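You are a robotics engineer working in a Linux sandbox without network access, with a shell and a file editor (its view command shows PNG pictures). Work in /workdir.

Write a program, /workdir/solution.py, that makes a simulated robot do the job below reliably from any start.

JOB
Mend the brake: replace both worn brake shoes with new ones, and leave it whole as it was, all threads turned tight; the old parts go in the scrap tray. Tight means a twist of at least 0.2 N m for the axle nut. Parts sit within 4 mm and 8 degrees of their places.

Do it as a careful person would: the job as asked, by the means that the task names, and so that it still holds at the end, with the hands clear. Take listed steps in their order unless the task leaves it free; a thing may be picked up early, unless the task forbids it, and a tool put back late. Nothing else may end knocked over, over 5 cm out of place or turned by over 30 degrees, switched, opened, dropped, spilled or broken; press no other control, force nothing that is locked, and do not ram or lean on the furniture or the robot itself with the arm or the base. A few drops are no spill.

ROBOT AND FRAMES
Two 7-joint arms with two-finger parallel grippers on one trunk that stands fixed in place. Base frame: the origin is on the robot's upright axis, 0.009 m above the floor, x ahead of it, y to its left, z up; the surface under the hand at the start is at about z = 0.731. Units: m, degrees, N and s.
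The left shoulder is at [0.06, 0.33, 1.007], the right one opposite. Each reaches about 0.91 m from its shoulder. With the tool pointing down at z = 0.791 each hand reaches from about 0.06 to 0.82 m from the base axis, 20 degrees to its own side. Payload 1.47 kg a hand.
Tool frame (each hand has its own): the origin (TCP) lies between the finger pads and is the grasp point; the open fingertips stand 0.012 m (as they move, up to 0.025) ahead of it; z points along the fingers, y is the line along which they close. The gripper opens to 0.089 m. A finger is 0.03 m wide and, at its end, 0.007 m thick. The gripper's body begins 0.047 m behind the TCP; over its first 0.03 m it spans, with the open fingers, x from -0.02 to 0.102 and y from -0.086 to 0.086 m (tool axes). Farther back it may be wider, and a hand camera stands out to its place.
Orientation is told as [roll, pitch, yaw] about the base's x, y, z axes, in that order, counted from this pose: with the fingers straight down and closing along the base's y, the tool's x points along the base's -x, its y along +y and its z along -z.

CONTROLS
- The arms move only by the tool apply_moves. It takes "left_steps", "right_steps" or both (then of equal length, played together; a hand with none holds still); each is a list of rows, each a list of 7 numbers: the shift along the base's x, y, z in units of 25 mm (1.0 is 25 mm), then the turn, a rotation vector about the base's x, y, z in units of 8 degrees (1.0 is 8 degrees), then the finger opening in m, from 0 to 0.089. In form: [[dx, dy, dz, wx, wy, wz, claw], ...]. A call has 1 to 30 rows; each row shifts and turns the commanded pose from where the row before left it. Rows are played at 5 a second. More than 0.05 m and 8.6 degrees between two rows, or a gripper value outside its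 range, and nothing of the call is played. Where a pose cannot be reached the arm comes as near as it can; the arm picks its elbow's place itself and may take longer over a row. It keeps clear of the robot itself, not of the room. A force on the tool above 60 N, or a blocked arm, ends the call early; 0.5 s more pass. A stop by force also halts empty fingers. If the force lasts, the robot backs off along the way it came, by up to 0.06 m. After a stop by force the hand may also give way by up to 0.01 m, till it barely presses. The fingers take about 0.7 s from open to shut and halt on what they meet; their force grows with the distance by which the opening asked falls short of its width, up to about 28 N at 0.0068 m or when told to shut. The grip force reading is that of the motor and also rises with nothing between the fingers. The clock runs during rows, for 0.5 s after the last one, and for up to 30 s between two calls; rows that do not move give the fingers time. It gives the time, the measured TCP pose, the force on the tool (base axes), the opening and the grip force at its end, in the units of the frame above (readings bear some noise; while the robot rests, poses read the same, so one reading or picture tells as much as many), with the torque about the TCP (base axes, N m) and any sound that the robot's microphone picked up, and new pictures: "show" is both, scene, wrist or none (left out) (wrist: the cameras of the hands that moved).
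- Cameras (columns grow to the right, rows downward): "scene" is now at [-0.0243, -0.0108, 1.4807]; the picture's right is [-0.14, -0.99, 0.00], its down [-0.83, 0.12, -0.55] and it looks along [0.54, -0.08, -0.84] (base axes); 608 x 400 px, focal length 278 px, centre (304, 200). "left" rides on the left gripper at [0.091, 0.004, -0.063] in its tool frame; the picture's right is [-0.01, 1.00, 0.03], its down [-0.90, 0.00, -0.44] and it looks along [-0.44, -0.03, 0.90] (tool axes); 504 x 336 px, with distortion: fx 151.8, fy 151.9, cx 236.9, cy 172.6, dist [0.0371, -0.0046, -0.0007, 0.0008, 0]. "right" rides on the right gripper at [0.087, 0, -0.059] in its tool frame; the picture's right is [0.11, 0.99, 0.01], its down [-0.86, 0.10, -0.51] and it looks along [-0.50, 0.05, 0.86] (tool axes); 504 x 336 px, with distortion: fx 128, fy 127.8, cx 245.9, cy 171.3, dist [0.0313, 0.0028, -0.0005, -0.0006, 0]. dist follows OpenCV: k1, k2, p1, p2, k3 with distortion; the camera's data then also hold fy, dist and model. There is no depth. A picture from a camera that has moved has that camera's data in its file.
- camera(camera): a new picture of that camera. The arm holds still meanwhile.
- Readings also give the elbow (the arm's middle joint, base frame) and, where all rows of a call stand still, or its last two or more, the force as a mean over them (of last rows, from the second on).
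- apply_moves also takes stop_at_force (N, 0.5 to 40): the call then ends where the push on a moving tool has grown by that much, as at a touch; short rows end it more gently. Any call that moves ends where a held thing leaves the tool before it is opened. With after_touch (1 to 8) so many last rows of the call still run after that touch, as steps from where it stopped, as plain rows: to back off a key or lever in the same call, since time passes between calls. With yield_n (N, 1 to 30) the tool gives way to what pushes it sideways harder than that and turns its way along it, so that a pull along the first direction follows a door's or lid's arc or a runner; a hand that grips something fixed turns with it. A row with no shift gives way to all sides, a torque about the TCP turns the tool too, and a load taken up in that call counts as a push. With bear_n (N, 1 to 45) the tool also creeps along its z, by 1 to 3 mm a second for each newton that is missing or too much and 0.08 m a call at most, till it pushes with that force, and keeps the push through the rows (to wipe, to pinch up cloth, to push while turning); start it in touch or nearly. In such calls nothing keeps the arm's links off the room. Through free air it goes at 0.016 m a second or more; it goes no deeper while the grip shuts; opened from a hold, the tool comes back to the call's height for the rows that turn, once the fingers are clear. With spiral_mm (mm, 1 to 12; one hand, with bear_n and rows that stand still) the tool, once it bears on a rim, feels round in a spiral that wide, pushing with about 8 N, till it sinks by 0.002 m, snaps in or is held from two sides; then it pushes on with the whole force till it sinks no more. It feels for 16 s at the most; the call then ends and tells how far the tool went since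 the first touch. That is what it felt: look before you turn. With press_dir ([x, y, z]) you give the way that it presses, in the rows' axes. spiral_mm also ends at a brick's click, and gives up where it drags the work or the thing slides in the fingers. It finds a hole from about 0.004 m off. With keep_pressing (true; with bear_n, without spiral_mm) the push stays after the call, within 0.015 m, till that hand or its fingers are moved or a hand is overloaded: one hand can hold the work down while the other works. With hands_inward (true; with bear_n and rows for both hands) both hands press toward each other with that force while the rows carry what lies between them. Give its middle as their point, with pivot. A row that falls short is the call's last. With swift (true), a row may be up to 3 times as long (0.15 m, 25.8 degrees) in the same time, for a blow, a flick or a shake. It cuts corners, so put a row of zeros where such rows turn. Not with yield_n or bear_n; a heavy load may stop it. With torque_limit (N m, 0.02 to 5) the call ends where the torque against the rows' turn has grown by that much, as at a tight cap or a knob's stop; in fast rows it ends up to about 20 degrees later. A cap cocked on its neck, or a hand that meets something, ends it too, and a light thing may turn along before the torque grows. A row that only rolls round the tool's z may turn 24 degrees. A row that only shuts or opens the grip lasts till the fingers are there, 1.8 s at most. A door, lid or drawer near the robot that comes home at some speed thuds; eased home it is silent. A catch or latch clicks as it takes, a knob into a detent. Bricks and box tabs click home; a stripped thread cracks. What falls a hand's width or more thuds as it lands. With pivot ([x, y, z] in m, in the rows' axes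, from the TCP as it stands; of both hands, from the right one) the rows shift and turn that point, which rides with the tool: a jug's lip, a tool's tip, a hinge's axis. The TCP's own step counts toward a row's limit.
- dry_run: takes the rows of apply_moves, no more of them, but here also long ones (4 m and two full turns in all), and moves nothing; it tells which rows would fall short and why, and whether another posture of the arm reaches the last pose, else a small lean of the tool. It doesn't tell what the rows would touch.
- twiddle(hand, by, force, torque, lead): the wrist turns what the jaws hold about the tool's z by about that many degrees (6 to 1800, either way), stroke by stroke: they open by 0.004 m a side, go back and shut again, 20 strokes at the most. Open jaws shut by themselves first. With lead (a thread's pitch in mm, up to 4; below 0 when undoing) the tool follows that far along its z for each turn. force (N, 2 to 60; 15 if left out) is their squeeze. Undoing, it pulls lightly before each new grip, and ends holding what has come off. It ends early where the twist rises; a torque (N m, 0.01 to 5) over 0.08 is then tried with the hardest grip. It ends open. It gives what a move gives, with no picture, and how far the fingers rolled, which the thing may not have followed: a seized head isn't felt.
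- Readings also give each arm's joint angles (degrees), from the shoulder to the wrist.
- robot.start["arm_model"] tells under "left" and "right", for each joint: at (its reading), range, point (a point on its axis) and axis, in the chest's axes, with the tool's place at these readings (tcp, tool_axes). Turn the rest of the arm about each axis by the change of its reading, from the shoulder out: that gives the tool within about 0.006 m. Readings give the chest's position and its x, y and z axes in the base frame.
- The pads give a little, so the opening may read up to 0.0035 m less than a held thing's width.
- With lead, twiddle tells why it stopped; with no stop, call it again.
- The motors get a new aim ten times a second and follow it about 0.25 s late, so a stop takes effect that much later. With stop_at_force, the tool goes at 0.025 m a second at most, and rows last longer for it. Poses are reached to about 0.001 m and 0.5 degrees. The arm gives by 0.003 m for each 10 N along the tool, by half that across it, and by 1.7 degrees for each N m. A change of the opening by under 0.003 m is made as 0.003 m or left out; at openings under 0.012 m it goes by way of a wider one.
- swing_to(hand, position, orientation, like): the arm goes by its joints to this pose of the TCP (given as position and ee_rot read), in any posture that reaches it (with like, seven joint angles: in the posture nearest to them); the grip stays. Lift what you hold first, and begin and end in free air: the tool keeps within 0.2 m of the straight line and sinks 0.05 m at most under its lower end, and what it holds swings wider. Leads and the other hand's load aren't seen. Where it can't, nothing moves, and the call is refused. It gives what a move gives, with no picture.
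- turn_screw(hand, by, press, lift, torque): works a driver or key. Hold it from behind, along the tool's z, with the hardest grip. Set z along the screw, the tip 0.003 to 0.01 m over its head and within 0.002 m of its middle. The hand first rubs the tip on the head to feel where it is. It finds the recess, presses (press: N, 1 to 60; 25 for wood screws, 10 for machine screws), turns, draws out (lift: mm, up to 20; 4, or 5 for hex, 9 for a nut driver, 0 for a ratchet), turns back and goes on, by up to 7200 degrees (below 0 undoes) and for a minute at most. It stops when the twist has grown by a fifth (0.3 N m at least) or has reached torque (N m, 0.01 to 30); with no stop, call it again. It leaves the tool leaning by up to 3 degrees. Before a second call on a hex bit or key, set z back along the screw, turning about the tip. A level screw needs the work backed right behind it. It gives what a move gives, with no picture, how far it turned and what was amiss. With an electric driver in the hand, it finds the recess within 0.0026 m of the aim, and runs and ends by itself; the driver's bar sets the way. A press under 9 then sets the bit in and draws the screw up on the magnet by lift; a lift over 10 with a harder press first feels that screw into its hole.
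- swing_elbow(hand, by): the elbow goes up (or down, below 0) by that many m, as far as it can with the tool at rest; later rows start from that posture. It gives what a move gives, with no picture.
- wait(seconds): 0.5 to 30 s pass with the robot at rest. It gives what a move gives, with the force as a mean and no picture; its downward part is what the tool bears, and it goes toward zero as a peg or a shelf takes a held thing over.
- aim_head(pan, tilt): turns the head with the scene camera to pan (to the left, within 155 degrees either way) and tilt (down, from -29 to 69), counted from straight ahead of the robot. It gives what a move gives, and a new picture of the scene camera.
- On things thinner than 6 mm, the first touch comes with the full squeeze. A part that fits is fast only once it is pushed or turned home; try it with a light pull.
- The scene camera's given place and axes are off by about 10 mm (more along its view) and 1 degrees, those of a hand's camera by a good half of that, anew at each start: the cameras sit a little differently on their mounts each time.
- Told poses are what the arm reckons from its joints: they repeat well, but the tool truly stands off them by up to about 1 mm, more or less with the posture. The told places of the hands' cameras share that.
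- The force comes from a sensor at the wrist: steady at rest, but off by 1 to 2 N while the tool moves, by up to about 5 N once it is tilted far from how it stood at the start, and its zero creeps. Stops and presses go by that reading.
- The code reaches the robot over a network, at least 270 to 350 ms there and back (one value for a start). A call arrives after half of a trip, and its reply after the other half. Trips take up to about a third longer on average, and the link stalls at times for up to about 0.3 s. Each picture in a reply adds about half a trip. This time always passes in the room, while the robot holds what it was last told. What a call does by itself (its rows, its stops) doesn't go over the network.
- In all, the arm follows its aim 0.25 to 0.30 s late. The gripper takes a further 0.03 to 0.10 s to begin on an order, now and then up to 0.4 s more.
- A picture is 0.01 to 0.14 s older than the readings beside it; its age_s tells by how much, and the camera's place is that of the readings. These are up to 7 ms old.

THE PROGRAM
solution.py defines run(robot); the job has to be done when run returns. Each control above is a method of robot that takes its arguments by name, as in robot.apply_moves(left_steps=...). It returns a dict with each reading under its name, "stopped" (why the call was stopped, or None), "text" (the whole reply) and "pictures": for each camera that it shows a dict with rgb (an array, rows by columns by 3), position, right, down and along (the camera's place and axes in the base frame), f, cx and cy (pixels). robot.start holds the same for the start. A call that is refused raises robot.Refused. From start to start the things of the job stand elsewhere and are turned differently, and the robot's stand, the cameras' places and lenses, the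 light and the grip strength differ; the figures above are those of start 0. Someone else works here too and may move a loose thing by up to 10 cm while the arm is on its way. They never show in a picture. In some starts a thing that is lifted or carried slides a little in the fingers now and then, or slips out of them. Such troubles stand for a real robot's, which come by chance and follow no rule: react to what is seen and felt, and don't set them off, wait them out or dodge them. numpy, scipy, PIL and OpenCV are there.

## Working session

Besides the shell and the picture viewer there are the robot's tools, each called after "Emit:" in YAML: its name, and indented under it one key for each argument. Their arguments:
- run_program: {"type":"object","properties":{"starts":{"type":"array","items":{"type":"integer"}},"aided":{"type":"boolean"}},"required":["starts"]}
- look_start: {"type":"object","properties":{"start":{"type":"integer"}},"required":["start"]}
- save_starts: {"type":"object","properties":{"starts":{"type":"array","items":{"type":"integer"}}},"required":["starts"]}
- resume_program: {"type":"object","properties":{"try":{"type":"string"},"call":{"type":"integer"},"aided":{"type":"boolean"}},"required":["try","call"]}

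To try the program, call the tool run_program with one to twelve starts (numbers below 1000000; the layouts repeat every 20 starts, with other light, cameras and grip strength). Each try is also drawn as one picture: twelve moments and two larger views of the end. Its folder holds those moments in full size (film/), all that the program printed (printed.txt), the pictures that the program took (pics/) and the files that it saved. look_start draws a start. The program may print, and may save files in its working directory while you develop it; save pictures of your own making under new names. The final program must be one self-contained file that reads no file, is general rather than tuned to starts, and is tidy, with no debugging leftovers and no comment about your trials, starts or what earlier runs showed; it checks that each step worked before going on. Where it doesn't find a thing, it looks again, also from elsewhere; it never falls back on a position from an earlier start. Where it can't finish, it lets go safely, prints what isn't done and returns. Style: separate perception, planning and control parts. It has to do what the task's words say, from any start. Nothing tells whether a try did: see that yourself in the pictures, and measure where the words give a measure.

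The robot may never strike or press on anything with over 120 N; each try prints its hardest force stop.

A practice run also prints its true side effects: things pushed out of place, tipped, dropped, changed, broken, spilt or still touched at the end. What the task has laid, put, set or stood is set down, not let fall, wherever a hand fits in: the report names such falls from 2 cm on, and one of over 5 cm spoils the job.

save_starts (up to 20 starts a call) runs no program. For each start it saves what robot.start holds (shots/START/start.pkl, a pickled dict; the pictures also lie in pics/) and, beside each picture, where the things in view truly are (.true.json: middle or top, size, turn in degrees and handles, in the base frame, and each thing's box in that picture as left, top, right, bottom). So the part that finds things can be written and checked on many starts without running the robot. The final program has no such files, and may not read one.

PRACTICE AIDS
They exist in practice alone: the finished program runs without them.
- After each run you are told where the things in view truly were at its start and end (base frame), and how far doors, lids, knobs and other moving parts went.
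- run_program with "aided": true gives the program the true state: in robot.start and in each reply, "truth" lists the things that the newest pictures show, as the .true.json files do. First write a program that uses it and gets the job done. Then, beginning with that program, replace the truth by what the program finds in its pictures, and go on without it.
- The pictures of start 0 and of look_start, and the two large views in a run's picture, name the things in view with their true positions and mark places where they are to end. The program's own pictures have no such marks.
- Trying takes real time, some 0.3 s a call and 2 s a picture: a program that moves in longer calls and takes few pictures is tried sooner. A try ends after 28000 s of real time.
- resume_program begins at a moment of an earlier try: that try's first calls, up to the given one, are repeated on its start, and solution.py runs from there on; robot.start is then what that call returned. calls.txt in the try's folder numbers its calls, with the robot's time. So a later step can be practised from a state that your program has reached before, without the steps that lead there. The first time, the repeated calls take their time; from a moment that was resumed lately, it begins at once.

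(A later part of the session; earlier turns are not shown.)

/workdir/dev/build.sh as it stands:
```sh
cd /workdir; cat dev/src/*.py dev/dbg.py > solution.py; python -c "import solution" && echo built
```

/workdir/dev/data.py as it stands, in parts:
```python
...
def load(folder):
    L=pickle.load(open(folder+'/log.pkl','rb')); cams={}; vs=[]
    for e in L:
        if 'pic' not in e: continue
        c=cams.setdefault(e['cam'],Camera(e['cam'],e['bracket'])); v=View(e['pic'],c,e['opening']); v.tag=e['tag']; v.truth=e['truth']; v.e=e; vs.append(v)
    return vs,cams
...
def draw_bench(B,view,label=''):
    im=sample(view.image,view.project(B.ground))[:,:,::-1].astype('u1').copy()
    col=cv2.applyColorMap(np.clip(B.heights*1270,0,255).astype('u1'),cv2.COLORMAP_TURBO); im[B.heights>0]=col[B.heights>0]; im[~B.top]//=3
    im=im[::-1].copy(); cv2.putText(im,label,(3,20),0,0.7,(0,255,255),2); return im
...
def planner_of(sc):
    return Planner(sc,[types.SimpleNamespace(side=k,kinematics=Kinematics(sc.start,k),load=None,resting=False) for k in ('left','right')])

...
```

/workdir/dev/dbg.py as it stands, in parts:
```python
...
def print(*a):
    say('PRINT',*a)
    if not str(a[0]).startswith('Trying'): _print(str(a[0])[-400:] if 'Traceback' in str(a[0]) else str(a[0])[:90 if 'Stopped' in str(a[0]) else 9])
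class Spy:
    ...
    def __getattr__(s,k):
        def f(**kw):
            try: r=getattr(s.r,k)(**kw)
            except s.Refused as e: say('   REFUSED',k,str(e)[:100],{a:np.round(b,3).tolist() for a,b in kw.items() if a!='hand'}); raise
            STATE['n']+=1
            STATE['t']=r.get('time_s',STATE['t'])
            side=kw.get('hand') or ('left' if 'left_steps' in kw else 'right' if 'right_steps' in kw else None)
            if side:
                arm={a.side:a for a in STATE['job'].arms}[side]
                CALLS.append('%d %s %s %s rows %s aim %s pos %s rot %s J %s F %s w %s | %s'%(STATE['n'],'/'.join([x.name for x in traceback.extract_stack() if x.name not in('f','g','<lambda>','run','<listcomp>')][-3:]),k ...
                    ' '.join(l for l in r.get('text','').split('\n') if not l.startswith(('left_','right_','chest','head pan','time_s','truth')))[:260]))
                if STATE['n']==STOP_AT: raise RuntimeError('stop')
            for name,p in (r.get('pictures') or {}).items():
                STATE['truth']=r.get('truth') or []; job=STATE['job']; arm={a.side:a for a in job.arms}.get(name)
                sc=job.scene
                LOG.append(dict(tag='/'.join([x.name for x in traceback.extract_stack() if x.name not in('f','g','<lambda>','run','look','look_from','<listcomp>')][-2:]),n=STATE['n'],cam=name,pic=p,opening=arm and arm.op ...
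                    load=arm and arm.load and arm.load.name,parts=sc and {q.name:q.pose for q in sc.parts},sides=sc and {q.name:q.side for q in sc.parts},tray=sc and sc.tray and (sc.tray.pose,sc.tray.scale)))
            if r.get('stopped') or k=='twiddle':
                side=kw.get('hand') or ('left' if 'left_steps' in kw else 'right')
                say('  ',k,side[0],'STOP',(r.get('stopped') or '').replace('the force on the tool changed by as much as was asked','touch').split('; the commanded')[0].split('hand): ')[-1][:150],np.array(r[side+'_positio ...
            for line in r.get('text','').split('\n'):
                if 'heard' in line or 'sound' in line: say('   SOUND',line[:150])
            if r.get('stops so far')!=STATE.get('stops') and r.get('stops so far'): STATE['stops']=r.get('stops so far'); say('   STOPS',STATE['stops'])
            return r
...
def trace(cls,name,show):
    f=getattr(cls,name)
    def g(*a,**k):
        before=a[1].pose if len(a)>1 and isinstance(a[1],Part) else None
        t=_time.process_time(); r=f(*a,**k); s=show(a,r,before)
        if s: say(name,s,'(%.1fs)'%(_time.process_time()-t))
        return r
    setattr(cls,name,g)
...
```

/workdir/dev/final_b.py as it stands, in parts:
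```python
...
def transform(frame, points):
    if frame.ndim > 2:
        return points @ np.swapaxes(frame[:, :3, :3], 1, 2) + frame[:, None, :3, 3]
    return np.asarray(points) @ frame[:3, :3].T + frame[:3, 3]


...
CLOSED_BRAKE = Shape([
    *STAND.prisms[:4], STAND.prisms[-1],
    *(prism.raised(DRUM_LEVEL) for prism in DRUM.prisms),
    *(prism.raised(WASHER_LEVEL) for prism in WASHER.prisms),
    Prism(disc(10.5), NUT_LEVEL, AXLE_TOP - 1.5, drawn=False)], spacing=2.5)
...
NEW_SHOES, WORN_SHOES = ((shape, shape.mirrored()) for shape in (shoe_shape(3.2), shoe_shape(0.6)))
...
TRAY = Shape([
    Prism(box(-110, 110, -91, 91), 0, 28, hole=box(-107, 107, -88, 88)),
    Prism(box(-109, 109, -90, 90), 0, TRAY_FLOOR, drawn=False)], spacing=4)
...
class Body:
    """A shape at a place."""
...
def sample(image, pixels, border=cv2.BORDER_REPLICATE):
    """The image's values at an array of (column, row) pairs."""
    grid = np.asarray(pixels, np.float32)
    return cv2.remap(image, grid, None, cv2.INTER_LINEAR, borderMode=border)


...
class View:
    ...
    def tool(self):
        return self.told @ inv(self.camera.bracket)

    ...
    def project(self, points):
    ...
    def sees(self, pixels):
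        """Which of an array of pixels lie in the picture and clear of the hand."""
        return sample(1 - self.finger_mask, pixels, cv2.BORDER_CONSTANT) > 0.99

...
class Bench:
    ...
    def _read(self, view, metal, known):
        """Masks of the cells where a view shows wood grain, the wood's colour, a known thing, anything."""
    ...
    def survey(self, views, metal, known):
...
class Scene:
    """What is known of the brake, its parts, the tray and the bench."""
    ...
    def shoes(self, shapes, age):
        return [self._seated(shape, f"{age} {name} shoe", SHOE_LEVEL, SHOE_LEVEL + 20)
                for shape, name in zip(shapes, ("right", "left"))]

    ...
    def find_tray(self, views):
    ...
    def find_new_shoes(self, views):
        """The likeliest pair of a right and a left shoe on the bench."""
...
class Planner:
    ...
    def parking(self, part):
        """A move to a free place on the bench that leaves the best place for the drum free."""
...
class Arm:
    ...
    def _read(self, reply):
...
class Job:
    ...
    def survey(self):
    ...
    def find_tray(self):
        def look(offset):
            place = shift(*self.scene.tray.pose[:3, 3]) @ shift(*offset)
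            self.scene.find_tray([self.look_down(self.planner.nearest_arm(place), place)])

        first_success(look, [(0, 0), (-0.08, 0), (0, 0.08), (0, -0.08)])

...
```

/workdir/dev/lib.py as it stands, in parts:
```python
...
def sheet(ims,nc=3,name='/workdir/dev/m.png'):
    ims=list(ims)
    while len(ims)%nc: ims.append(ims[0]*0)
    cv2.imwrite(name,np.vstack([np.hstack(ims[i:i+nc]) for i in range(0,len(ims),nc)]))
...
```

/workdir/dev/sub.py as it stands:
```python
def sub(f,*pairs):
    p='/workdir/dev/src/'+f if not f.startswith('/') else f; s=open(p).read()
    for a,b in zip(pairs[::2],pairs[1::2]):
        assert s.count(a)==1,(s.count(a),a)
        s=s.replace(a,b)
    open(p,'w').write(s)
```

Emit:
run_program:
  starts: [200,201,202,203,204,205,206,207,208,209,210,211]
  aided: false

```text
start 200: the program ran to its end; ended at 1509 s after 462 calls; force stops 0; side effects: none; picture: runs/045_start200/film.png
truly, at the start (base frame, m): new brake shoe middle [0.349, -0.26, 0.743], turned -124.0 degrees; new brake shoe middle [0.379, -0.156, 0.743], turned -112.0 degrees; ribbed alloy drum middle [0.483, 0.0, 0.797], turned -92.0 degrees; axle washer middle [0.483, 0.0, 0.83], turned -92.0 degrees; axle nut middle [0.483, 0.0, 0.84], turned 61.0 degrees; scrap top [0.485, 0.204, 0.735], turned -104.0 degrees; cylinder barrel middle [0.336, -0.381, 0.77], turned -101.0 degrees; cylinder head middle [0.513, -0.348, 0.753], turned -82.0 degrees; brake leaflet middle [0.748, -0.123, 0.863], turned -79.0 degrees; scrap tray middle [0.485, 0.204, 0.744], turned -104.0 degrees; dowel pin middle [0.383, -0.494, 0.755], turned -92.0 degrees; head washer middle [0.333, -0.493, 0.762], turned -92.0 degrees
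truly, at the end (base frame, m): ribbed alloy drum middle [0.484, 0.001, 0.797], turned -92.0 degrees; axle washer middle [0.483, 0.001, 0.83], turned -1.0 degrees; axle nut middle [0.483, 0.0, 0.838], turned -4.0 degrees; worn brake shoe middle [0.497, 0.253, 0.746], turned -105.0 degrees; worn brake shoe middle [0.477, 0.165, 0.746], turned -108.0 degrees; scrap top [0.485, 0.204, 0.735], turned -104.0 degrees; head washer middle [0.333, -0.493, 0.762], turned -92.0 degrees; head washer middle [0.332, -0.541, 0.762], turned -92.0 degrees; cylinder barrel middle [0.336, -0.381, 0.77], turned -101.0 degrees; head washer middle [0.33, -0.589, 0.762], turned -92.0 degrees; spark plug middle [0.38, -0.59, 0.773], turned -92.0 degrees; reed valve middle [0.378, -0.686, 0.753], turned -92.0 degrees; cylinder head middle [0.513, -0.348, 0.753], turned -82.0 degrees
Trying again: the new right shoe slipped out of the fingers.
The brake has its new shoes and is closed tight; the worn shoes lie in the scrap tray.

start 201: the program ran to its end; ended at 1371 s after 425 calls; force stops 0; side effects: none; picture: runs/045_start201/film.png
truly, at the start (base frame, m): new brake shoe middle [0.562, -0.286, 0.756], turned -84.0 degrees; new brake shoe middle [0.393, -0.12, 0.756], turned -82.0 degrees; ribbed alloy drum middle [0.508, -0.027, 0.81], turned -95.0 degrees; axle washer middle [0.508, -0.027, 0.844], turned -95.0 degrees; axle nut middle [0.508, -0.027, 0.854], turned 36.0 degrees; scrap top [0.519, 0.182, 0.748], turned -109.0 degrees; scrap tray middle [0.519, 0.182, 0.759], turned -109.0 degrees; cylinder barrel middle [0.379, -0.347, 0.784], turned -92.0 degrees
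truly, at the end (base frame, m): ribbed alloy drum middle [0.508, -0.027, 0.81], turned -95.0 degrees; axle washer middle [0.509, -0.027, 0.844], turned 54.0 degrees; axle nut middle [0.508, -0.027, 0.852], turned -116.0 degrees; worn brake shoe middle [0.543, 0.228, 0.76], turned -109.0 degrees; worn brake shoe middle [0.509, 0.144, 0.76], turned -112.0 degrees; scrap top [0.519, 0.182, 0.748], turned -109.0 degrees; head washer middle [0.326, -0.509, 0.776], turned -95.0 degrees; head washer middle [0.321, -0.557, 0.776], turned -95.0 degrees; head washer middle [0.317, -0.605, 0.776], turned -95.0 degrees; spark plug middle [0.367, -0.609, 0.787], turned -95.0 degrees; cylinder barrel middle [0.379, -0.347, 0.784], turned -92.0 degrees; cylinder head middle [0.503, -0.462, 0.766], turned -115.0 degrees; reed valve middle [0.358, -0.705, 0.766], turned -95.0 degrees
Trying again: the new right shoe is not where it was.
The brake has its new shoes and is closed tight; the worn shoes lie in the scrap tray.

start 202: the program ran to its end; ended at 1463 s after 437 calls; force stops 0; side effects: none; picture: runs/045_start202/film.png
truly, at the start (base frame, m): new brake shoe middle [0.482, -0.306, 0.752], turned -54.0 degrees; new brake shoe middle [0.454, -0.206, 0.752], turned -88.0 degrees; ribbed alloy drum middle [0.433, -0.068, 0.805], turned -90.0 degrees; axle washer middle [0.433, -0.068, 0.838], turned -90.0 degrees; axle nut middle [0.433, -0.068, 0.848], turned -51.0 degrees; scrap top [0.424, 0.139, 0.744], turned -98.0 degrees; scrap tray middle [0.424, 0.139, 0.754], turned -98.0 degrees; cylinder barrel middle [0.285, -0.468, 0.78], turned -78.0 degrees; brake leaflet middle [0.69, -0.141, 0.864], turned -100.0 degrees; cylinder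 head middle [0.54, -0.471, 0.762], turned -67.0 degrees
truly, at the end (base frame, m): ribbed alloy drum middle [0.433, -0.068, 0.805], turned -90.0 degrees; axle washer middle [0.433, -0.068, 0.838], turned -60.0 degrees; axle nut middle [0.433, -0.068, 0.846], turned -140.0 degrees; worn brake shoe middle [0.417, 0.09, 0.756], turned -103.0 degrees; worn brake shoe middle [0.433, 0.189, 0.756], turned 88.0 degrees; scrap top [0.424, 0.139, 0.744], turned -98.0 degrees; cylinder barrel middle [0.285, -0.468, 0.78], turned -78.0 degrees; head washer middle [0.297, -0.565, 0.772], turned -90.0 degrees; head washer middle [0.297, -0.613, 0.772], turned -90.0 degrees; head washer middle [0.297, -0.661, 0.772], turned -90.0 degrees; spark plug middle [0.347, -0.661, 0.783], turned -90.0 degrees; cylinder head middle [0.54, -0.471, 0.762], turned -67.0 degrees; reed valve middle [0.347, -0.757, 0.762], turned -90.0 degrees
Trying again: the new right shoe is not where it was.
The brake has its new shoes and is closed tight; the worn shoes lie in the scrap tray.

start 203: the program ran to its end; ended at 1355 s after 409 calls; force stops 0; side effects: none; picture: runs/045_start203/film.png
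truly, at the start (base frame, m): new brake shoe middle [0.406, -0.155, 0.759], turned -119.0 degrees; new brake shoe middle [0.471, -0.047, 0.759], turned -70.0 degrees; ribbed alloy drum middle [0.546, 0.099, 0.812], turned -89.0 degrees; axle washer middle [0.546, 0.099, 0.845], turned -89.0 degrees; axle nut middle [0.546, 0.099, 0.854], turned 44.0 degrees; scrap top [0.52, 0.312, 0.751], turned -100.0 degrees; cylinder barrel middle [0.446, -0.278, 0.788], turned -64.0 degrees; scrap tray middle [0.52, 0.312, 0.761], turned -100.0 degrees; cylinder head middle [0.613, -0.223, 0.769], turned -74.0 degrees; head washer middle [0.415, -0.4, 0.779], turned -89.0 degrees
truly, at the end (base frame, m): ribbed alloy drum middle [0.546, 0.099, 0.812], turned -90.0 degrees; axle washer middle [0.546, 0.099, 0.845], turned 1.0 degrees; axle nut middle [0.546, 0.099, 0.852], turned -152.0 degrees; worn brake shoe middle [0.509, 0.263, 0.763], turned 78.0 degrees; worn brake shoe middle [0.526, 0.353, 0.763], turned 74.0 degrees; scrap top [0.52, 0.312, 0.751], turned -100.0 degrees; head washer middle [0.416, -0.496, 0.779], turned -89.0 degrees; head washer middle [0.415, -0.448, 0.779], turned -89.0 degrees; head washer middle [0.415, -0.4, 0.779], turned -89.0 degrees; spark plug middle [0.466, -0.495, 0.79], turned -89.0 degrees; dowel pin middle [0.465, -0.447, 0.771], turned -89.0 degrees; dowel pin middle [0.465, -0.399, 0.771], turned -89.0 degrees; reed valve middle [0.467, -0.591, 0.769], turned -89.0 degrees; cylinder barrel middle [0.446, -0.278, 0.788], turned -64.0 degrees; scrap tray middle [0.52, 0.312, 0.761], turned -100.0 degrees
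The brake has its new shoes and is closed tight; the worn shoes lie in the scrap tray.

start 204: the program ran to its end; ended at 1200 s after 400 calls; force stops 0; side effects: none; picture: runs/045_start204/film.png
truly, at the start (base frame, m): new brake shoe middle [0.457, -0.209, 0.752], turned 76.0 degrees; new brake shoe middle [0.603, -0.105, 0.752], turned -65.0 degrees; ribbed alloy drum middle [0.576, 0.042, 0.807], turned -94.0 degrees; axle washer middle [0.576, 0.042, 0.84], turned -94.0 degrees; axle nut middle [0.576, 0.042, 0.852], turned -80.0 degrees; scrap top [0.587, 0.24, 0.745], turned -91.0 degrees; cylinder barrel middle [0.454, -0.336, 0.783], turned -94.0 degrees; head washer middle [0.406, -0.445, 0.772], turned -94.0 degrees
truly, at the end (base frame, m): ribbed alloy drum middle [0.576, 0.042, 0.807], turned -94.0 degrees; axle washer middle [0.576, 0.042, 0.84], turned -63.0 degrees; axle nut middle [0.576, 0.042, 0.848], turned -155.0 degrees; worn brake shoe middle [0.587, 0.29, 0.757], turned -92.0 degrees; worn brake shoe middle [0.585, 0.19, 0.757], turned 97.0 degrees; scrap top [0.587, 0.24, 0.745], turned -91.0 degrees; head washer middle [0.402, -0.492, 0.772], turned -94.0 degrees; head washer middle [0.399, -0.54, 0.772], turned -94.0 degrees; head washer middle [0.406, -0.445, 0.772], turned -94.0 degrees; spark plug middle [0.449, -0.544, 0.783], turned -94.0 degrees; dowel pin middle [0.452, -0.496, 0.765], turned -94.0 degrees; dowel pin middle [0.455, -0.448, 0.765], turned -94.0 degrees; cylinder barrel middle [0.454, -0.336, 0.783], turned -94.0 degrees; reed valve middle [0.442, -0.64, 0.763], turned -94.0 degrees
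The brake has its new shoes and is closed tight; the worn shoes lie in the scrap tray.

start 205: the program ran to its end; ended at 1290 s after 395 calls; force stops 0; side effects: none; picture: runs/045_start205/film.png
truly, at the start (base frame, m): new brake shoe middle [0.481, -0.27, 0.745], turned 139.0 degrees; new brake shoe middle [0.462, -0.156, 0.745], turned -95.0 degrees; ribbed alloy drum middle [0.48, -0.046, 0.796], turned -99.0 degrees; axle washer middle [0.48, -0.046, 0.827], turned -99.0 degrees; axle nut middle [0.48, -0.046, 0.836], turned -124.0 degrees; scrap top [0.498, 0.154, 0.737], turned -107.0 degrees; cylinder barrel middle [0.358, -0.43, 0.772], turned -64.0 degrees; scrap tray middle [0.498, 0.154, 0.747], turned -107.0 degrees; cylinder head middle [0.502, -0.444, 0.756], turned -85.0 degrees
truly, at the end (base frame, m): ribbed alloy drum middle [0.48, -0.046, 0.796], turned -99.0 degrees; axle washer middle [0.48, -0.046, 0.827], turned -69.0 degrees; axle nut middle [0.48, -0.046, 0.835], turned -22.0 degrees; worn brake shoe middle [0.484, 0.107, 0.749], turned -113.0 degrees; worn brake shoe middle [0.514, 0.203, 0.749], turned 80.0 degrees; scrap top [0.498, 0.154, 0.737], turned -107.0 degrees; head washer middle [0.271, -0.517, 0.765], turned -99.0 degrees; cylinder barrel middle [0.358, -0.43, 0.772], turned -64.0 degrees; head washer middle [0.264, -0.564, 0.765], turned -99.0 degrees; spark plug middle [0.306, -0.619, 0.776], turned -99.0 degrees; head washer middle [0.257, -0.612, 0.765], turned -99.0 degrees; cylinder head middle [0.502, -0.444, 0.756], turned -85.0 degrees; reed valve middle [0.292, -0.714, 0.756], turned -99.0 degrees
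The brake has its new shoes and is closed tight; the worn shoes lie in the scrap tray.

start 206: the program ran to its end; ended at 1241 s after 416 calls; force stops 0; side effects: none; picture: runs/045_start206/film.png
truly, at the start (base frame, m): new brake shoe middle [0.547, -0.081, 0.761], turned 25.0 degrees; new brake shoe middle [0.429, 0.016, 0.761], turned -70.0 degrees; ribbed alloy drum middle [0.498, 0.147, 0.814], turned -79.0 degrees; axle washer middle [0.498, 0.147, 0.846], turned -79.0 degrees; axle nut middle [0.498, 0.147, 0.856], turned 37.0 degrees; scrap top [0.468, 0.346, 0.753], turned -94.0 degrees; cylinder barrel middle [0.472, -0.208, 0.788], turned -62.0 degrees; scrap tray middle [0.468, 0.346, 0.763], turned -94.0 degrees; cylinder head middle [0.642, -0.268, 0.771], turned -117.0 degrees
truly, at the end (base frame, m): ribbed alloy drum middle [0.499, 0.147, 0.814], turned -79.0 degrees; axle washer middle [0.498, 0.147, 0.846], turned -90.0 degrees; axle nut middle [0.498, 0.147, 0.854], turned -107.0 degrees; worn brake shoe middle [0.47, 0.396, 0.765], turned -92.0 degrees; worn brake shoe middle [0.465, 0.296, 0.765], turned 85.0 degrees; scrap top [0.468, 0.346, 0.753], turned -94.0 degrees; head washer middle [0.481, -0.461, 0.781], turned -79.0 degrees; head washer middle [0.472, -0.414, 0.781], turned -79.0 degrees; spark plug middle [0.53, -0.451, 0.792], turned -79.0 degrees; scrap tray middle [0.468, 0.346, 0.763], turned -94.0 degrees; reed valve middle [0.549, -0.545, 0.771], turned -79.0 degrees
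Trying again: the washer slipped out of the fingers.
The brake has its new shoes and is closed tight; the worn shoes lie in the scrap tray.

start 207: the program ran to its end; ended at 144 s after 58 calls; force stops 0; side effects: none; picture: runs/045_start207/film.png
truly, at the start (base frame, m): new brake shoe middle [0.592, -0.2, 0.743], turned -106.0 degrees; new brake shoe middle [0.467, -0.095, 0.743], turned -89.0 degrees; ribbed alloy drum middle [0.564, 0.056, 0.796], turned -103.0 degrees; axle washer middle [0.564, 0.056, 0.829], turned -103.0 degrees; axle nut middle [0.564, 0.056, 0.84], turned 119.0 degrees; scrap top [0.586, 0.255, 0.735], turned -91.0 degrees; scrap tray middle [0.586, 0.255, 0.746], turned -91.0 degrees; cylinder barrel middle [0.372, -0.247, 0.769], turned -56.0 degrees
truly, at the end (base frame, m): new brake shoe middle [0.592, -0.2, 0.743], turned -106.0 degrees; new brake shoe middle [0.467, -0.095, 0.743], turned -89.0 degrees; ribbed alloy drum middle [0.564, 0.056, 0.796], turned -103.0 degrees; axle washer middle [0.564, 0.056, 0.829], turned -103.0 degrees; axle nut middle [0.564, 0.056, 0.84], turned 119.0 degrees; scrap top [0.586, 0.255, 0.735], turned -91.0 degrees; head washer middle [0.302, -0.493, 0.763], turned -103.0 degrees; spark plug middle [0.351, -0.504, 0.774], turned -103.0 degrees; head washer middle [0.312, -0.446, 0.763], turned -103.0 degrees; head washer middle [0.323, -0.4, 0.763], turned -103.0 degrees; dowel pin middle [0.361, -0.457, 0.755], turned -103.0 degrees; reed valve middle [0.33, -0.598, 0.753], turned -103.0 degrees; cylinder barrel middle [0.372, -0.247, 0.769], turned -56.0 degrees; cylinder head middle [0.536, -0.383, 0.753], turned -97.0 degrees
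Stopped: no hand has the reach and the room to move the drum. Not done: take off the nut; take off the washer; take off the drum; take off the spring; scrap the left shoe; scrap the right shoe; fit the right shoe; fit the left shoe; fit the spring; fit the drum; fit the washer; fit and tighten the nut; see that both worn shoes lie in the tray.

start 208: the program ran to its end; ended at 1486 s after 508 calls; force stops 0; side effects: none; picture: runs/045_start208/film.png
truly, at the start (base frame, m): new brake shoe middle [0.641, -0.199, 0.756], turned -83.0 degrees; new brake shoe middle [0.659, -0.059, 0.756], turned -93.0 degrees; ribbed alloy drum middle [0.655, 0.073, 0.81], turned -75.0 degrees; axle washer middle [0.655, 0.073, 0.844], turned -75.0 degrees; axle nut middle [0.655, 0.073, 0.855], turned -110.0 degrees; scrap top [0.612, 0.273, 0.748], turned -63.0 degrees; scrap tray middle [0.612, 0.273, 0.757], turned -63.0 degrees
truly, at the end (base frame, m): ribbed alloy drum middle [0.655, 0.074, 0.81], turned -75.0 degrees; axle washer middle [0.656, 0.074, 0.844], turned -76.0 degrees; axle nut middle [0.655, 0.073, 0.852], turned -102.0 degrees; worn brake shoe middle [0.628, 0.235, 0.76], turned -61.0 degrees; worn brake shoe middle [0.595, 0.309, 0.76], turned -60.0 degrees; scrap top [0.612, 0.273, 0.748], turned -63.0 degrees
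Trying again: the axle nut slipped out of the fingers.
Trying again: the axle nut is not where it was.
Trying again: the new right shoe slipped out of the fingers.
The brake has its new shoes and is closed tight; the worn shoes lie in the scrap tray.

start 209: the program ran to its end; ended at 1203 s after 390 calls; force stops 0; side effects: none; picture: runs/045_start209/film.png
truly, at the start (base frame, m): new brake shoe middle [0.532, -0.266, 0.748], turned 76.0 degrees; new brake shoe middle [0.31, -0.119, 0.748], turned -65.0 degrees; ribbed alloy drum middle [0.401, -0.002, 0.8], turned -91.0 degrees; axle washer middle [0.401, -0.002, 0.833], turned -91.0 degrees; axle nut middle [0.401, -0.002, 0.842], turned 44.0 degrees; scrap top [0.396, 0.218, 0.741], turned -91.0 degrees; scrap tray middle [0.396, 0.218, 0.75], turned -91.0 degrees; cylinder barrel middle [0.275, -0.378, 0.777], turned -71.0 degrees; brake leaflet middle [0.683, 0.045, 0.864], turned -81.0 degrees; cylinder head middle [0.512, -0.424, 0.759], turned -66.0 degrees
truly, at the end (base frame, m): ribbed alloy drum middle [0.402, -0.002, 0.8], turned -91.0 degrees; axle washer middle [0.401, -0.002, 0.833], turned -61.0 degrees; axle nut middle [0.401, -0.002, 0.84], turned -169.0 degrees; worn brake shoe middle [0.395, 0.169, 0.752], turned -90.0 degrees; worn brake shoe middle [0.398, 0.269, 0.752], turned 87.0 degrees; scrap top [0.396, 0.218, 0.741], turned -91.0 degrees; head washer middle [0.26, -0.497, 0.769], turned -91.0 degrees; head washer middle [0.259, -0.545, 0.769], turned -91.0 degrees; cylinder barrel middle [0.275, -0.378, 0.777], turned -71.0 degrees; spark plug middle [0.309, -0.594, 0.78], turned -91.0 degrees; head washer middle [0.259, -0.593, 0.769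], turned -91.0 degrees; reed valve middle [0.308, -0.69, 0.759], turned -91.0 degrees; cylinder head middle [0.512, -0.424, 0.759], turned -66.0 degrees
truly, parts that move: light switch rocker turns from -7 (shut) to 7 (open) degrees: 7 at the start, 7 to 7 on the way, 7 at the end
The brake has its new shoes and is closed tight; the worn shoes lie in the scrap tray.

start 210: the program ran to its end; ended at 1295 s after 419 calls; force stops 0; side effects: none; picture: runs/045_start210/film.png
truly, at the start (base frame, m): new brake shoe middle [0.676, -0.208, 0.742], turned 10.0 degrees; new brake shoe middle [0.585, -0.107, 0.742], turned -64.0 degrees; ribbed alloy drum middle [0.609, 0.016, 0.796], turned -75.0 degrees; axle washer middle [0.609, 0.016, 0.829], turned -75.0 degrees; axle nut middle [0.609, 0.016, 0.84], turned -84.0 degrees; scrap top [0.568, 0.218, 0.735], turned -73.0 degrees; cylinder barrel middle [0.581, -0.359, 0.77], turned -108.0 degrees; scrap tray middle [0.568, 0.218, 0.745], turned -73.0 degrees
truly, at the end (base frame, m): ribbed alloy drum middle [0.609, 0.016, 0.796], turned -75.0 degrees; axle washer middle [0.609, 0.016, 0.829], turned -46.0 degrees; axle nut middle [0.609, 0.016, 0.837], turned -86.0 degrees; worn brake shoe middle [0.582, 0.17, 0.747], turned -74.0 degrees; worn brake shoe middle [0.553, 0.265, 0.747], turned 103.0 degrees; scrap top [0.568, 0.218, 0.735], turned -73.0 degrees
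Trying again: the new left shoe slipped out of the fingers.
The brake has its new shoes and is closed tight; the worn shoes lie in the scrap tray.

start 211: the program ran to its end; ended at 1360 s after 440 calls; force stops 0; side effects: none; picture: runs/045_start211/film.png
truly, at the start (base frame, m): new brake shoe middle [0.514, -0.4, 0.761], turned 108.0 degrees; new brake shoe middle [0.441, -0.276, 0.761], turned -74.0 degrees; ribbed alloy drum middle [0.512, -0.137, 0.815], turned -102.0 degrees; axle washer middle [0.512, -0.137, 0.848], turned -102.0 degrees; axle nut middle [0.512, -0.137, 0.858], turned -146.0 degrees; scrap top [0.567, 0.062, 0.753], turned -103.0 degrees; scrap tray middle [0.567, 0.062, 0.763], turned -103.0 degrees; brake leaflet middle [0.795, -0.099, 0.878], turned -119.0 degrees; cylinder barrel middle [0.309, -0.497, 0.788], turned -117.0 degrees
truly, at the end (base frame, m): ribbed alloy drum middle [0.513, -0.137, 0.815], turned -101.0 degrees; axle washer middle [0.512, -0.137, 0.848], turned -26.0 degrees; axle nut middle [0.512, -0.137, 0.856], turned 94.0 degrees; worn brake shoe middle [0.557, 0.015, 0.765], turned 80.0 degrees; worn brake shoe middle [0.576, 0.112, 0.765], turned 76.0 degrees; scrap top [0.567, 0.062, 0.753], turned -103.0 degrees; cylinder barrel middle [0.309, -0.497, 0.788], turned -117.0 degrees; head washer middle [0.277, -0.596, 0.78], turned -102.0 degrees; head washer middle [0.267, -0.643, 0.78], turned -102.0 degrees; head washer middle [0.257, -0.69, 0.78], turned -102.0 degrees; spark plug middle [0.306, -0.7, 0.792], turned -102.0 degrees; cylinder head middle [0.535, -0.517, 0.771], turned -55.0 degrees; reed valve middle [0.287, -0.794, 0.771], turned -102.0 degrees
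Trying again: the axle nut slipped out of the fingers.
Trying again: the washer is not where it was.
The brake has its new shoes and is closed tight; the worn shoes lie in the scrap tray.
```

```bash
cd /workdir; bash dev/build.sh; cat dev/data.py
```

```text
built
from lib import *
import glob,re
def load(folder):
    L=pickle.load(open(folder+'/log.pkl','rb')); cams={}; vs=[]
    for e in L:
        if 'pic' not in e: continue
        c=cams.setdefault(e['cam'],Camera(e['cam'],e['bracket'])); v=View(e['pic'],c,e['opening']); v.tag=e['tag']; v.truth=e['truth']; v.e=e; vs.append(v)
    return vs,cams
def tr(vs,name):
    out={}
    for v in vs:
        for t in v.truth or []:
            if t['name']==name: out[t.get('tilt',0)>90]=t
    return [out[k] for k in sorted(out)]
SURV={int(re.search(r'start(\d+)',f).group(1)):f for f in glob.glob('/workdir/runs/01[345]_start*')}
def calibrated(s):
    vs,cams=load(SURV[s]); P,sc,C=pickle.load(open(f'/workdir/dev/cache/cal{s}.pkl','rb'))
    for k in cams: cams[k].correction=C[k]
    return vs,Body(CLOSED_BRAKE,P,sc)
def things(s,b):
    P,S,shoes=pickle.load(open(f'/workdir/dev/cache/things{s}.pkl','rb'))
    return [Body(sh,p,b.scale) for sh,p in zip(NEW_SHOES,shoes)]
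def draw_bench(B,view,label=''):
    im=sample(view.image,view.project(B.ground))[:,:,::-1].astype('u1').copy()
    col=cv2.applyColorMap(np.clip(B.heights*1270,0,255).astype('u1'),cv2.COLORMAP_TURBO); im[B.heights>0]=col[B.heights>0]; im[~B.top]//=3
    im=im[::-1].copy(); cv2.putText(im,label,(3,20),0,0.7,(0,255,255),2); return im
def replay(f):
    """views of a run, with the scene set to what the program believed at each"""
    L=pickle.load(open(f+'/log.pkl','rb')); last=L[-1]; vs,cams=load(f)
    for k,c in last['corr'].items():
        if k in cams: cams[k].correction=c
    sc=Scene(Body(CLOSED_BRAKE,last['frame'],last['scale'])); sc.new_shoes=sc.shoes(NEW_SHOES,'new')
    if last.get('bench'): sc.bench.top,sc.bench.heights=last['bench']
    sc.start=last.get('start')
    for v in vs:
        if not v.e.get('parts'): continue
        for p in sc.parts:
            p.pose=v.e['parts'].get(p.name,p.pose)
            if p.shape in WORN_SHOES and v.e.get('sides'): p.shape=WORN_SHOES[v.e['sides'][p.name]<0]
        if v.e.get('tray'): sc.tray=Body(TRAY,*v.e['tray'])
        yield sc,v

import types
def planner_of(sc):
    return Planner(sc,[types.SimpleNamespace(side=k,kinematics=Kinematics(sc.start,k),load=None,resting=False) for k in ('left','right')])

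def searches(f):
    """(scene, part, five views, located pose) for each locate in a run"""
    lines=[(int(l[1:].split()[0]),re.search(r'locate (.*?) (True|False)',l).group(1)) for l in open(f+'/trace.txt') if ' locate ' in l]
    hist=[]; want=dict(lines); allv=pickle.load(open(f+'/log.pkl','rb'))
    for S,v in replay(f):
        hist.append(v)
        if v.e['n'] in want:
            p=[p for p in S.parts if p.name==want[v.e['n']]][0]
            nxt=[e for e in allv if e.get('n',0)>v.e['n']]
            got=replace(p,pose=nxt[0]['parts'][p.name]) if nxt else p
            if nxt and p.shape in WORN_SHOES: got.shape=WORN_SHOES[nxt[0]['sides'][p.name]<0]
            yield S,p,hist[-5:],got
```

Emit:
run_program:
  starts: [207]
  aided: true

```text
start 207: the program ran to its end; ended at 159 s after 60 calls; force stops 0; side effects: none; picture: runs/046_start207/film.png
truly, at the start (base frame, m): new brake shoe middle [0.592, -0.2, 0.743], turned -106.0 degrees; new brake shoe middle [0.467, -0.095, 0.743], turned -89.0 degrees; ribbed alloy drum middle [0.564, 0.056, 0.796], turned -103.0 degrees; axle washer middle [0.564, 0.056, 0.829], turned -103.0 degrees; axle nut middle [0.564, 0.056, 0.84], turned 119.0 degrees; scrap top [0.586, 0.255, 0.735], turned -91.0 degrees; scrap tray middle [0.586, 0.255, 0.746], turned -91.0 degrees; cylinder barrel middle [0.372, -0.247, 0.769], turned -56.0 degrees
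truly, at the end (base frame, m): new brake shoe middle [0.592, -0.2, 0.743], turned -106.0 degrees; new brake shoe middle [0.467, -0.095, 0.743], turned -89.0 degrees; ribbed alloy drum middle [0.564, 0.056, 0.796], turned -103.0 degrees; axle washer middle [0.564, 0.056, 0.829], turned -103.0 degrees; axle nut middle [0.564, 0.056, 0.84], turned 119.0 degrees; scrap top [0.586, 0.255, 0.735], turned -91.0 degrees; head washer middle [0.302, -0.493, 0.763], turned -103.0 degrees; spark plug middle [0.351, -0.504, 0.774], turned -103.0 degrees; head washer middle [0.312, -0.446, 0.763], turned -103.0 degrees; head washer middle [0.323, -0.4, 0.763], turned -103.0 degrees; dowel pin middle [0.361, -0.457, 0.755], turned -103.0 degrees; reed valve middle [0.33, -0.598, 0.753], turned -103.0 degrees; cylinder barrel middle [0.372, -0.247, 0.769], turned -56.0 degrees; cylinder head middle [0.536, -0.383, 0.753], turned -97.0 degrees
Stopped: no hand has the reach and the room to move the drum. Not done: take off the nut;
```

```bash
cd /workdir/dev; cat ../runs/046_start207/trace.txt | cut -c1-200; cat > v14.py <<'E'
from data import *
def survey_data(f):
    L=pickle.load(open(f+'/log.pkl','rb')); last=L[-1]; vs,cams=load(f)
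    for k,c in last['corr'].items(): cams[k].correction=c
    brake=Body(CLOSED_BRAKE,last['frame'],last['scale']); sc=Scene(brake); sc.start=last['start']
    far=[v for v in vs if v.tag in('measure_brake/look_down','find_things/look_down')]; near=[v for v in vs if v.tag=='measure_brake/look_round']
    later=[v for v in vs if v.tag=='carry/approach']
    if later:
        sc.new_shoes=sc.shoes(NEW_SHOES,'new'); e=later[0].e; sc.tray=Body(TRAY,*e['tray'])
        for p in sc.parts: p.pose=e['parts'][p.name]
    else: sc.find_tray(far); sc.find_new_shoes(far)
    return sc,brake,far,near
if __name__=='__main__':
    sc,brake,far,near=survey_data(sys.argv[1]); B=sc.bench
    B.survey(far+near,[brake],sc.bodies)
    ims=[draw_bench(B,far[1],'map')]
    for v in far+[near[1]]:
        grain,wooden,explained,seen=B._read(v,[brake],sc.bodies)
        im=sample(v.image,v.project(B.ground))[:,:,::-1].astype('u1').copy(); im[~seen]=0
        m=np.dstack([explained*255,wooden*150+grain*100,(seen&~wooden&~explained)*255]).astype('u1')
        ims+=[im[::-1].copy(),m[::-1].copy()]
    sheet(ims[1:]+ims[:1],4)
E
python v14.py ../runs/046_start207
```

```text
[45 123s]    apply_moves r STOP touch [585.7 -81.1 756.3] [0.3, 0.1, 0.5] 0.018 
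[46 125s]    apply_moves r STOP touch [585.8 -81.1 756.3] [0.2, 0.1, 0.7] 0.018 
[55 148s]    apply_moves l STOP touch [585.8 -81.  756.4] [0.1, -0.4, 0.3] 0.018 
[56 150s]    apply_moves l STOP touch [585.9 -81.  756.4] [-0.3, -0.2, 0.4] 0.018 
[56 150s] survey [563.7  56.4 731. ] scale 0.987 trims [-0.4 -0.5] 13 (41.4s)
[56 150s] PRINT Stopped: no hand has the reach and the room to move the drum. Not done: take off the nut; take off the washer; take off the drum; take off the spring; scrap the left shoe; scrap the riTraceback (most recent call last):
  File "/workdir/dev/v14.py", line 14, in <module>
    sc,brake,far,near=survey_data(sys.argv[1]); B=sc.bench
                      ~~~~~~~~~~~^^^^^^^^^^^^^
  File "/workdir/dev/v14.py", line 11, in survey_data
    else: sc.find_tray(far); sc.find_new_shoes(far)
          ~~~~~~~~~~~~^^^^^
  File "/workdir/dev/src/30_scene.py", line 307, in find_tray
    raise Setback("the scrap tray is not to be seen")
lib.Setback: the scrap tray is not to be seen
```

View /workdir/dev/m.png

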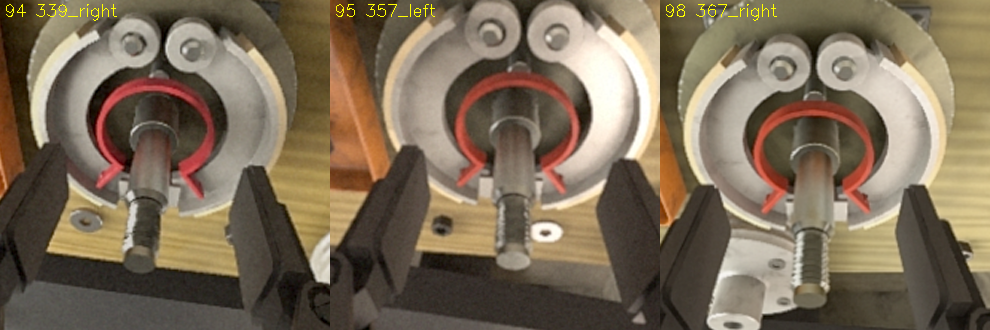

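```bash
cd /workdir/dev; sed -i "s/'look','look_from','<listcomp>')/'look','look_from','look_near','first_success','<listcomp>')/" dbg.py; python - <<'E'
from sub import sub
sub('/workdir/dev/v14.py','''    far=[v for v in vs if v.tag in('measure_brake/look_down','find_things/look_down')]; near=[v for v in vs if v.tag=='measure_brake/look_round']
    later=[v for v in vs if v.tag=='carry/approach']
''','''    later=[v for v in vs if v.tag=='carry/approach']
    early=[v for v in vs if v.camera.name!='scene' and (not later or v.e['n']<later[0].e['n'])]
    far=[v for v in early if v.tool[2,2]>-0.95]; near=[v for v in early if v.tool[2,2]<=-0.95]
''')
E
python v14.py ../runs/046_start207
```

```text
(no output)
```

View /workdir/dev/m.png

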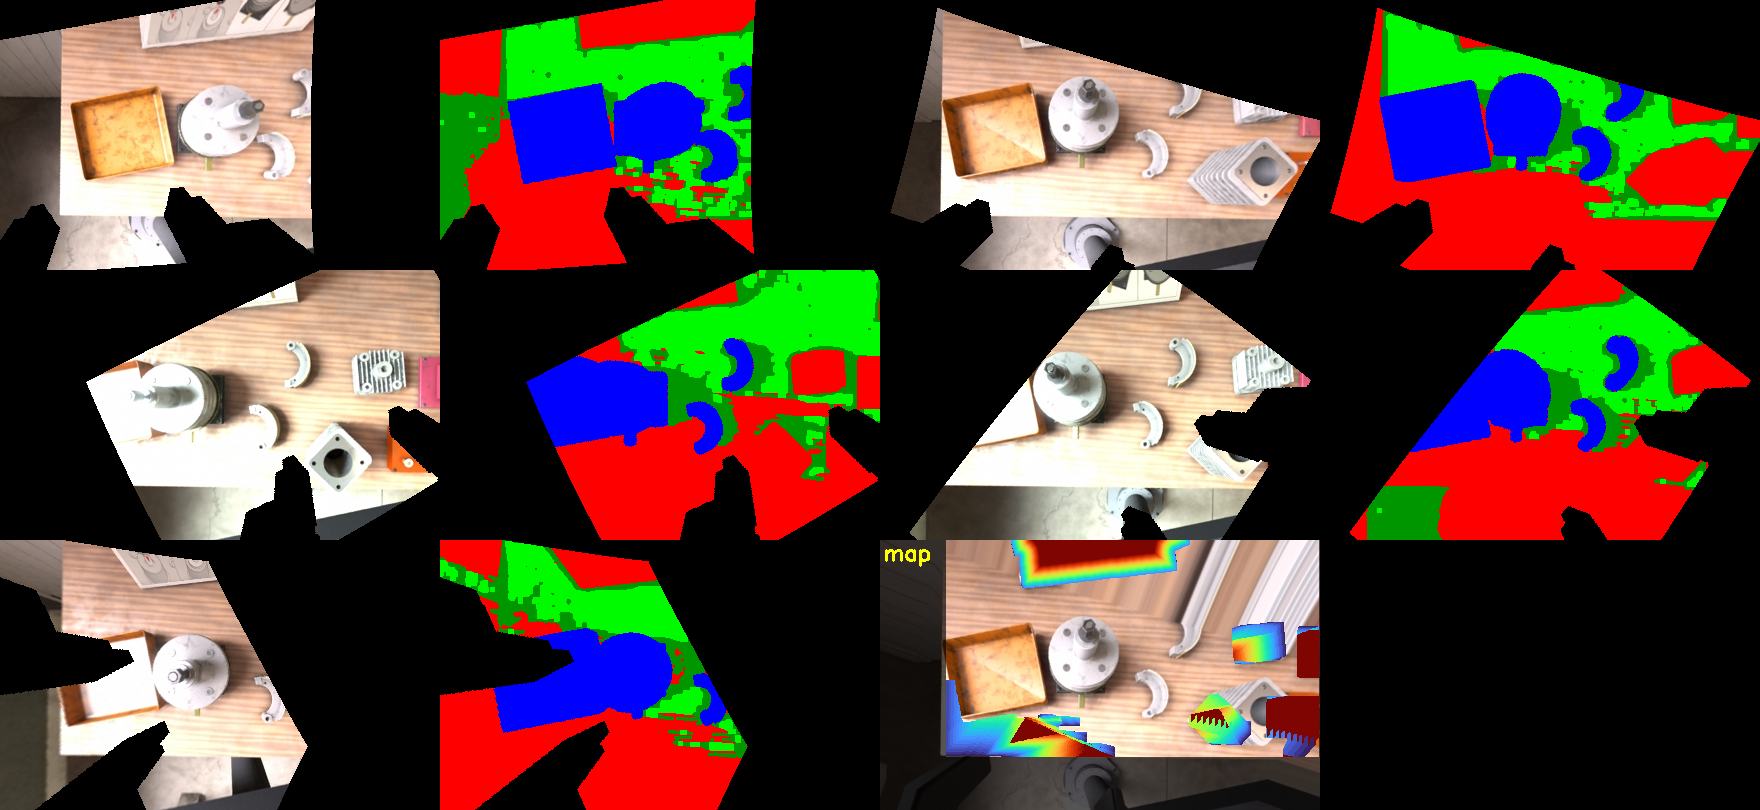

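```bash
cd /workdir/dev; cat > v15.py <<'E'
from v14 import *
import os
fs={}
for f in sorted(glob.glob('/workdir/runs/0[234]*_start*')):
    if os.path.exists(f+'/log.pkl') and os.path.exists(f+'/trace.txt') and '] survey' in open(f+'/trace.txt').read(): fs[int(f.split('start')[1])]=f
os.makedirs('cache/sv',exist_ok=True)
for s,f in sorted(fs.items()):
    if os.path.exists(f'cache/sv/{s}.pkl'): continue
    L=pickle.load(open(f+'/log.pkl','rb'))
    if 'start' not in L[-1]: print('old',s); continue
    k=[i for i,e in enumerate(L) if e.get('tag')=='carry/approach']
    os.makedirs(f'cache/sv/{s}',exist_ok=True)
    pickle.dump((L[:k[0]+1] if k else L[:-1])+L[-1:],open(f'cache/sv/{s}/log.pkl','wb'))
print(len(fs),sorted(fs))
E
python v15.py; cat > v16.py <<'E'
from v14 import *
out=[]
for f in sorted(glob.glob('cache/sv/*'),key=lambda f:int(f.split('/')[-1])):
    try: sc,brake,far,near=survey_data(f)
    except Exception as e: print(f,repr(e)); continue
    B=sc.bench; B.survey(far+near,[brake],sc.bodies)
    loc=transform(inv(B.frame),B.ground)
    zone=(loc[...,0]<0.17)&(loc[...,1]<0.1)
    try: c=planner_of(sc).parking(sc.drum).cost
    except Trouble: c=np.inf
    sat=np.mean([((sample(v.image,v.project(B.ground)).max(2)>245)&B.top&v.sees(v.project(B.ground))).mean() for v in far])
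    out.append((int(f.split('/')[-1]),int(((B.heights>0)&zone).sum()),round(float(loc[B.top][:,1].min()),3),round(float(loc[B.top][:,0].min()),3),round(float(c),1),round(float(sat),2),B.heights.copy()))
pickle.dump(out,open(sys.argv[1],'wb'))
print(len(out),'start, phantom cells, front, left, drum cost, saturated')
for o in out:
    if o[1]>0 or o[4]>3 or o[5]>0.03: print(o[:6])
for k in range(20): print(k,[o[2] for o in out if o[0]%20==k],[o[4] for o in out if o[0]%20==k])
E
time python v16.py cache/old_maps.pkl
```

```text
old 11
old 14
92 [0, 1, 2, 3, 4, 5, 6, 7, 8, 9, 10, 11, 13, 14, 15, 16, 17, 18, 19, 20, 21, 22, 23, 24, 25, 26, 27, 28, 29, 30, 31, 32, 33, 34, 35, 36, 37, 38, 39, 40, 42, 46, 47, 51, 52, 53, 60, 61, 62, 63, 64, 65, 66, 67, 68, 69, 70, 71, 72, 73, 74, 75, 76, 77, 78, 79, 80, 81, 82, 83, 84, 85, 86, 87, 88, 89, 90, 91, 92, 109, 117, 118, 119, 120, 121, 122, 123, 129, 132, 134, 149, 207]
90 start, phantom cells, front, left, drum cost, saturated
(4, 120, -0.228, -0.34, 0.9, 0.04)
(6, 695, -0.22, -0.333, 2.1, 0.07)
(8, 2769, -0.33, -0.338, 0.3, 0.05)
(15, 505, -0.225, -0.338, 1.1, 0.08)
(34, 92, -0.222, -0.338, 1.3, 0.02)
(35, 1596, -0.223, -0.34, 1.2, 0.09)
(46, 0, -0.223, -0.335, 2.1, 0.06)
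(63, 1583, -0.22, -0.338, 1.4, 0.0)
(66, 0, -0.222, -0.34, 2.1, 0.05)
(67, 154, -0.22, -0.34, 1.9, 0.0)
(74, 0, -0.222, -0.34, 1.3, 0.04)
(80, 651, -0.22, -0.338, 0.6, 0.08)
(89, 243, -0.213, -0.343, 0.7, 0.05)
(118, 344, -0.222, -0.337, 2.4, 0.02)
(129, 0, -0.215, -0.34, 0.6, 0.04)
(207, 6198, -0.217, -0.335, inf, 0.2)
0 [-0.223, -0.23, -0.222, -0.222, -0.22, -0.23] [0.6, 0.6, 0.6, 0.6, 0.6, 0.6]
1 [-0.223, -0.222, -0.222, -0.223, -0.223] [2.4, 2.4, 2.4, 2.4, 2.4]
2 [-0.22, -0.223, -0.22, -0.215, -0.217, -0.22] [0.4, 0.4, 0.5, 0.5, 0.5, 0.4]
3 [-0.22, -0.225, -0.22, -0.223, -0.22] [1.4, 1.4, 1.4, 1.4, 1.4]
4 [-0.228, -0.223, -0.22, -0.223] [0.9, 1.0, 1.1, 1.0]
5 [-0.223, -0.22, -0.22, -0.223] [0.4, 0.4, 0.4, 0.4]
6 [-0.22, -0.223, -0.223, -0.222, -0.22] [2.1, 2.1, 2.1, 2.1, 2.0]
7 [-0.22, -0.222, -0.22, -0.22, -0.223, -0.217] [2.0, 1.8, 1.9, 1.9, 1.8, inf]
8 [-0.33, -0.223, -0.225, -0.223] [0.3, 1.4, 1.3, 1.5]
9 [-0.212, -0.212, -0.215, -0.213, -0.215, -0.215, -0.212] [0.7, 0.7, 0.7, 0.7, 0.6, 0.6, 0.6]
10 [-0.223, -0.225, -0.223, -0.222] [1.6, 1.6, 1.6, 1.6]
11 [-0.225, -0.223, -0.222, -0.225] [1.7, 1.8, 1.8, 1.7]
12 [-0.22, -0.223, -0.22, -0.223, -0.223] [0.3, 0.3, 0.3, 0.3, 0.3]
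13 [-0.228, -0.223, -0.22, -0.223] [0.8, 0.8, 0.8, 0.8]
14 [-0.222, -0.222, -0.223] [1.3, 1.3, 1.3]
15 [-0.225, -0.223, -0.225] [1.1, 1.2, 1.1]
16 [-0.223, -0.22, -0.223] [0.6, 0.7, 0.6]
17 [-0.225, -0.223, -0.225, -0.225] [0.8, 0.9, 0.8, 0.8]
18 [-0.225, -0.225, -0.225, -0.222] [2.4, 2.3, 2.3, 2.4]
19 [-0.222, -0.222, -0.223, -0.225] [1.8, 1.8, 1.8, 1.7]
real	1m44.167s
user	1m54.886s
sys	0m5.154s
```

```bash
cd /workdir/dev; ls -d ../runs/0[234]*_start8; cat > v17.py <<'E'
from v14 import *
ims=[]
for s in sys.argv[1:]:
    sc,brake,far,near=survey_data(f'cache/sv/{s}'); B=sc.bench; B.survey(far+near,[brake],sc.bodies)
    v=[v for v in far if v.camera.name=='left'][1]
    im=sample(v.image,v.project(B.ground))[::-1,:,::-1].astype('u1').copy()
    ims+=[cv2.resize(i,None,fx=.8,fy=.8,interpolation=cv2.INTER_AREA) for i in (im,draw_bench(B,v,s))]
sheet(ims,4)
E
python v17.py 8 35 63 6 80 118
```

```text
../runs/026_start8
```

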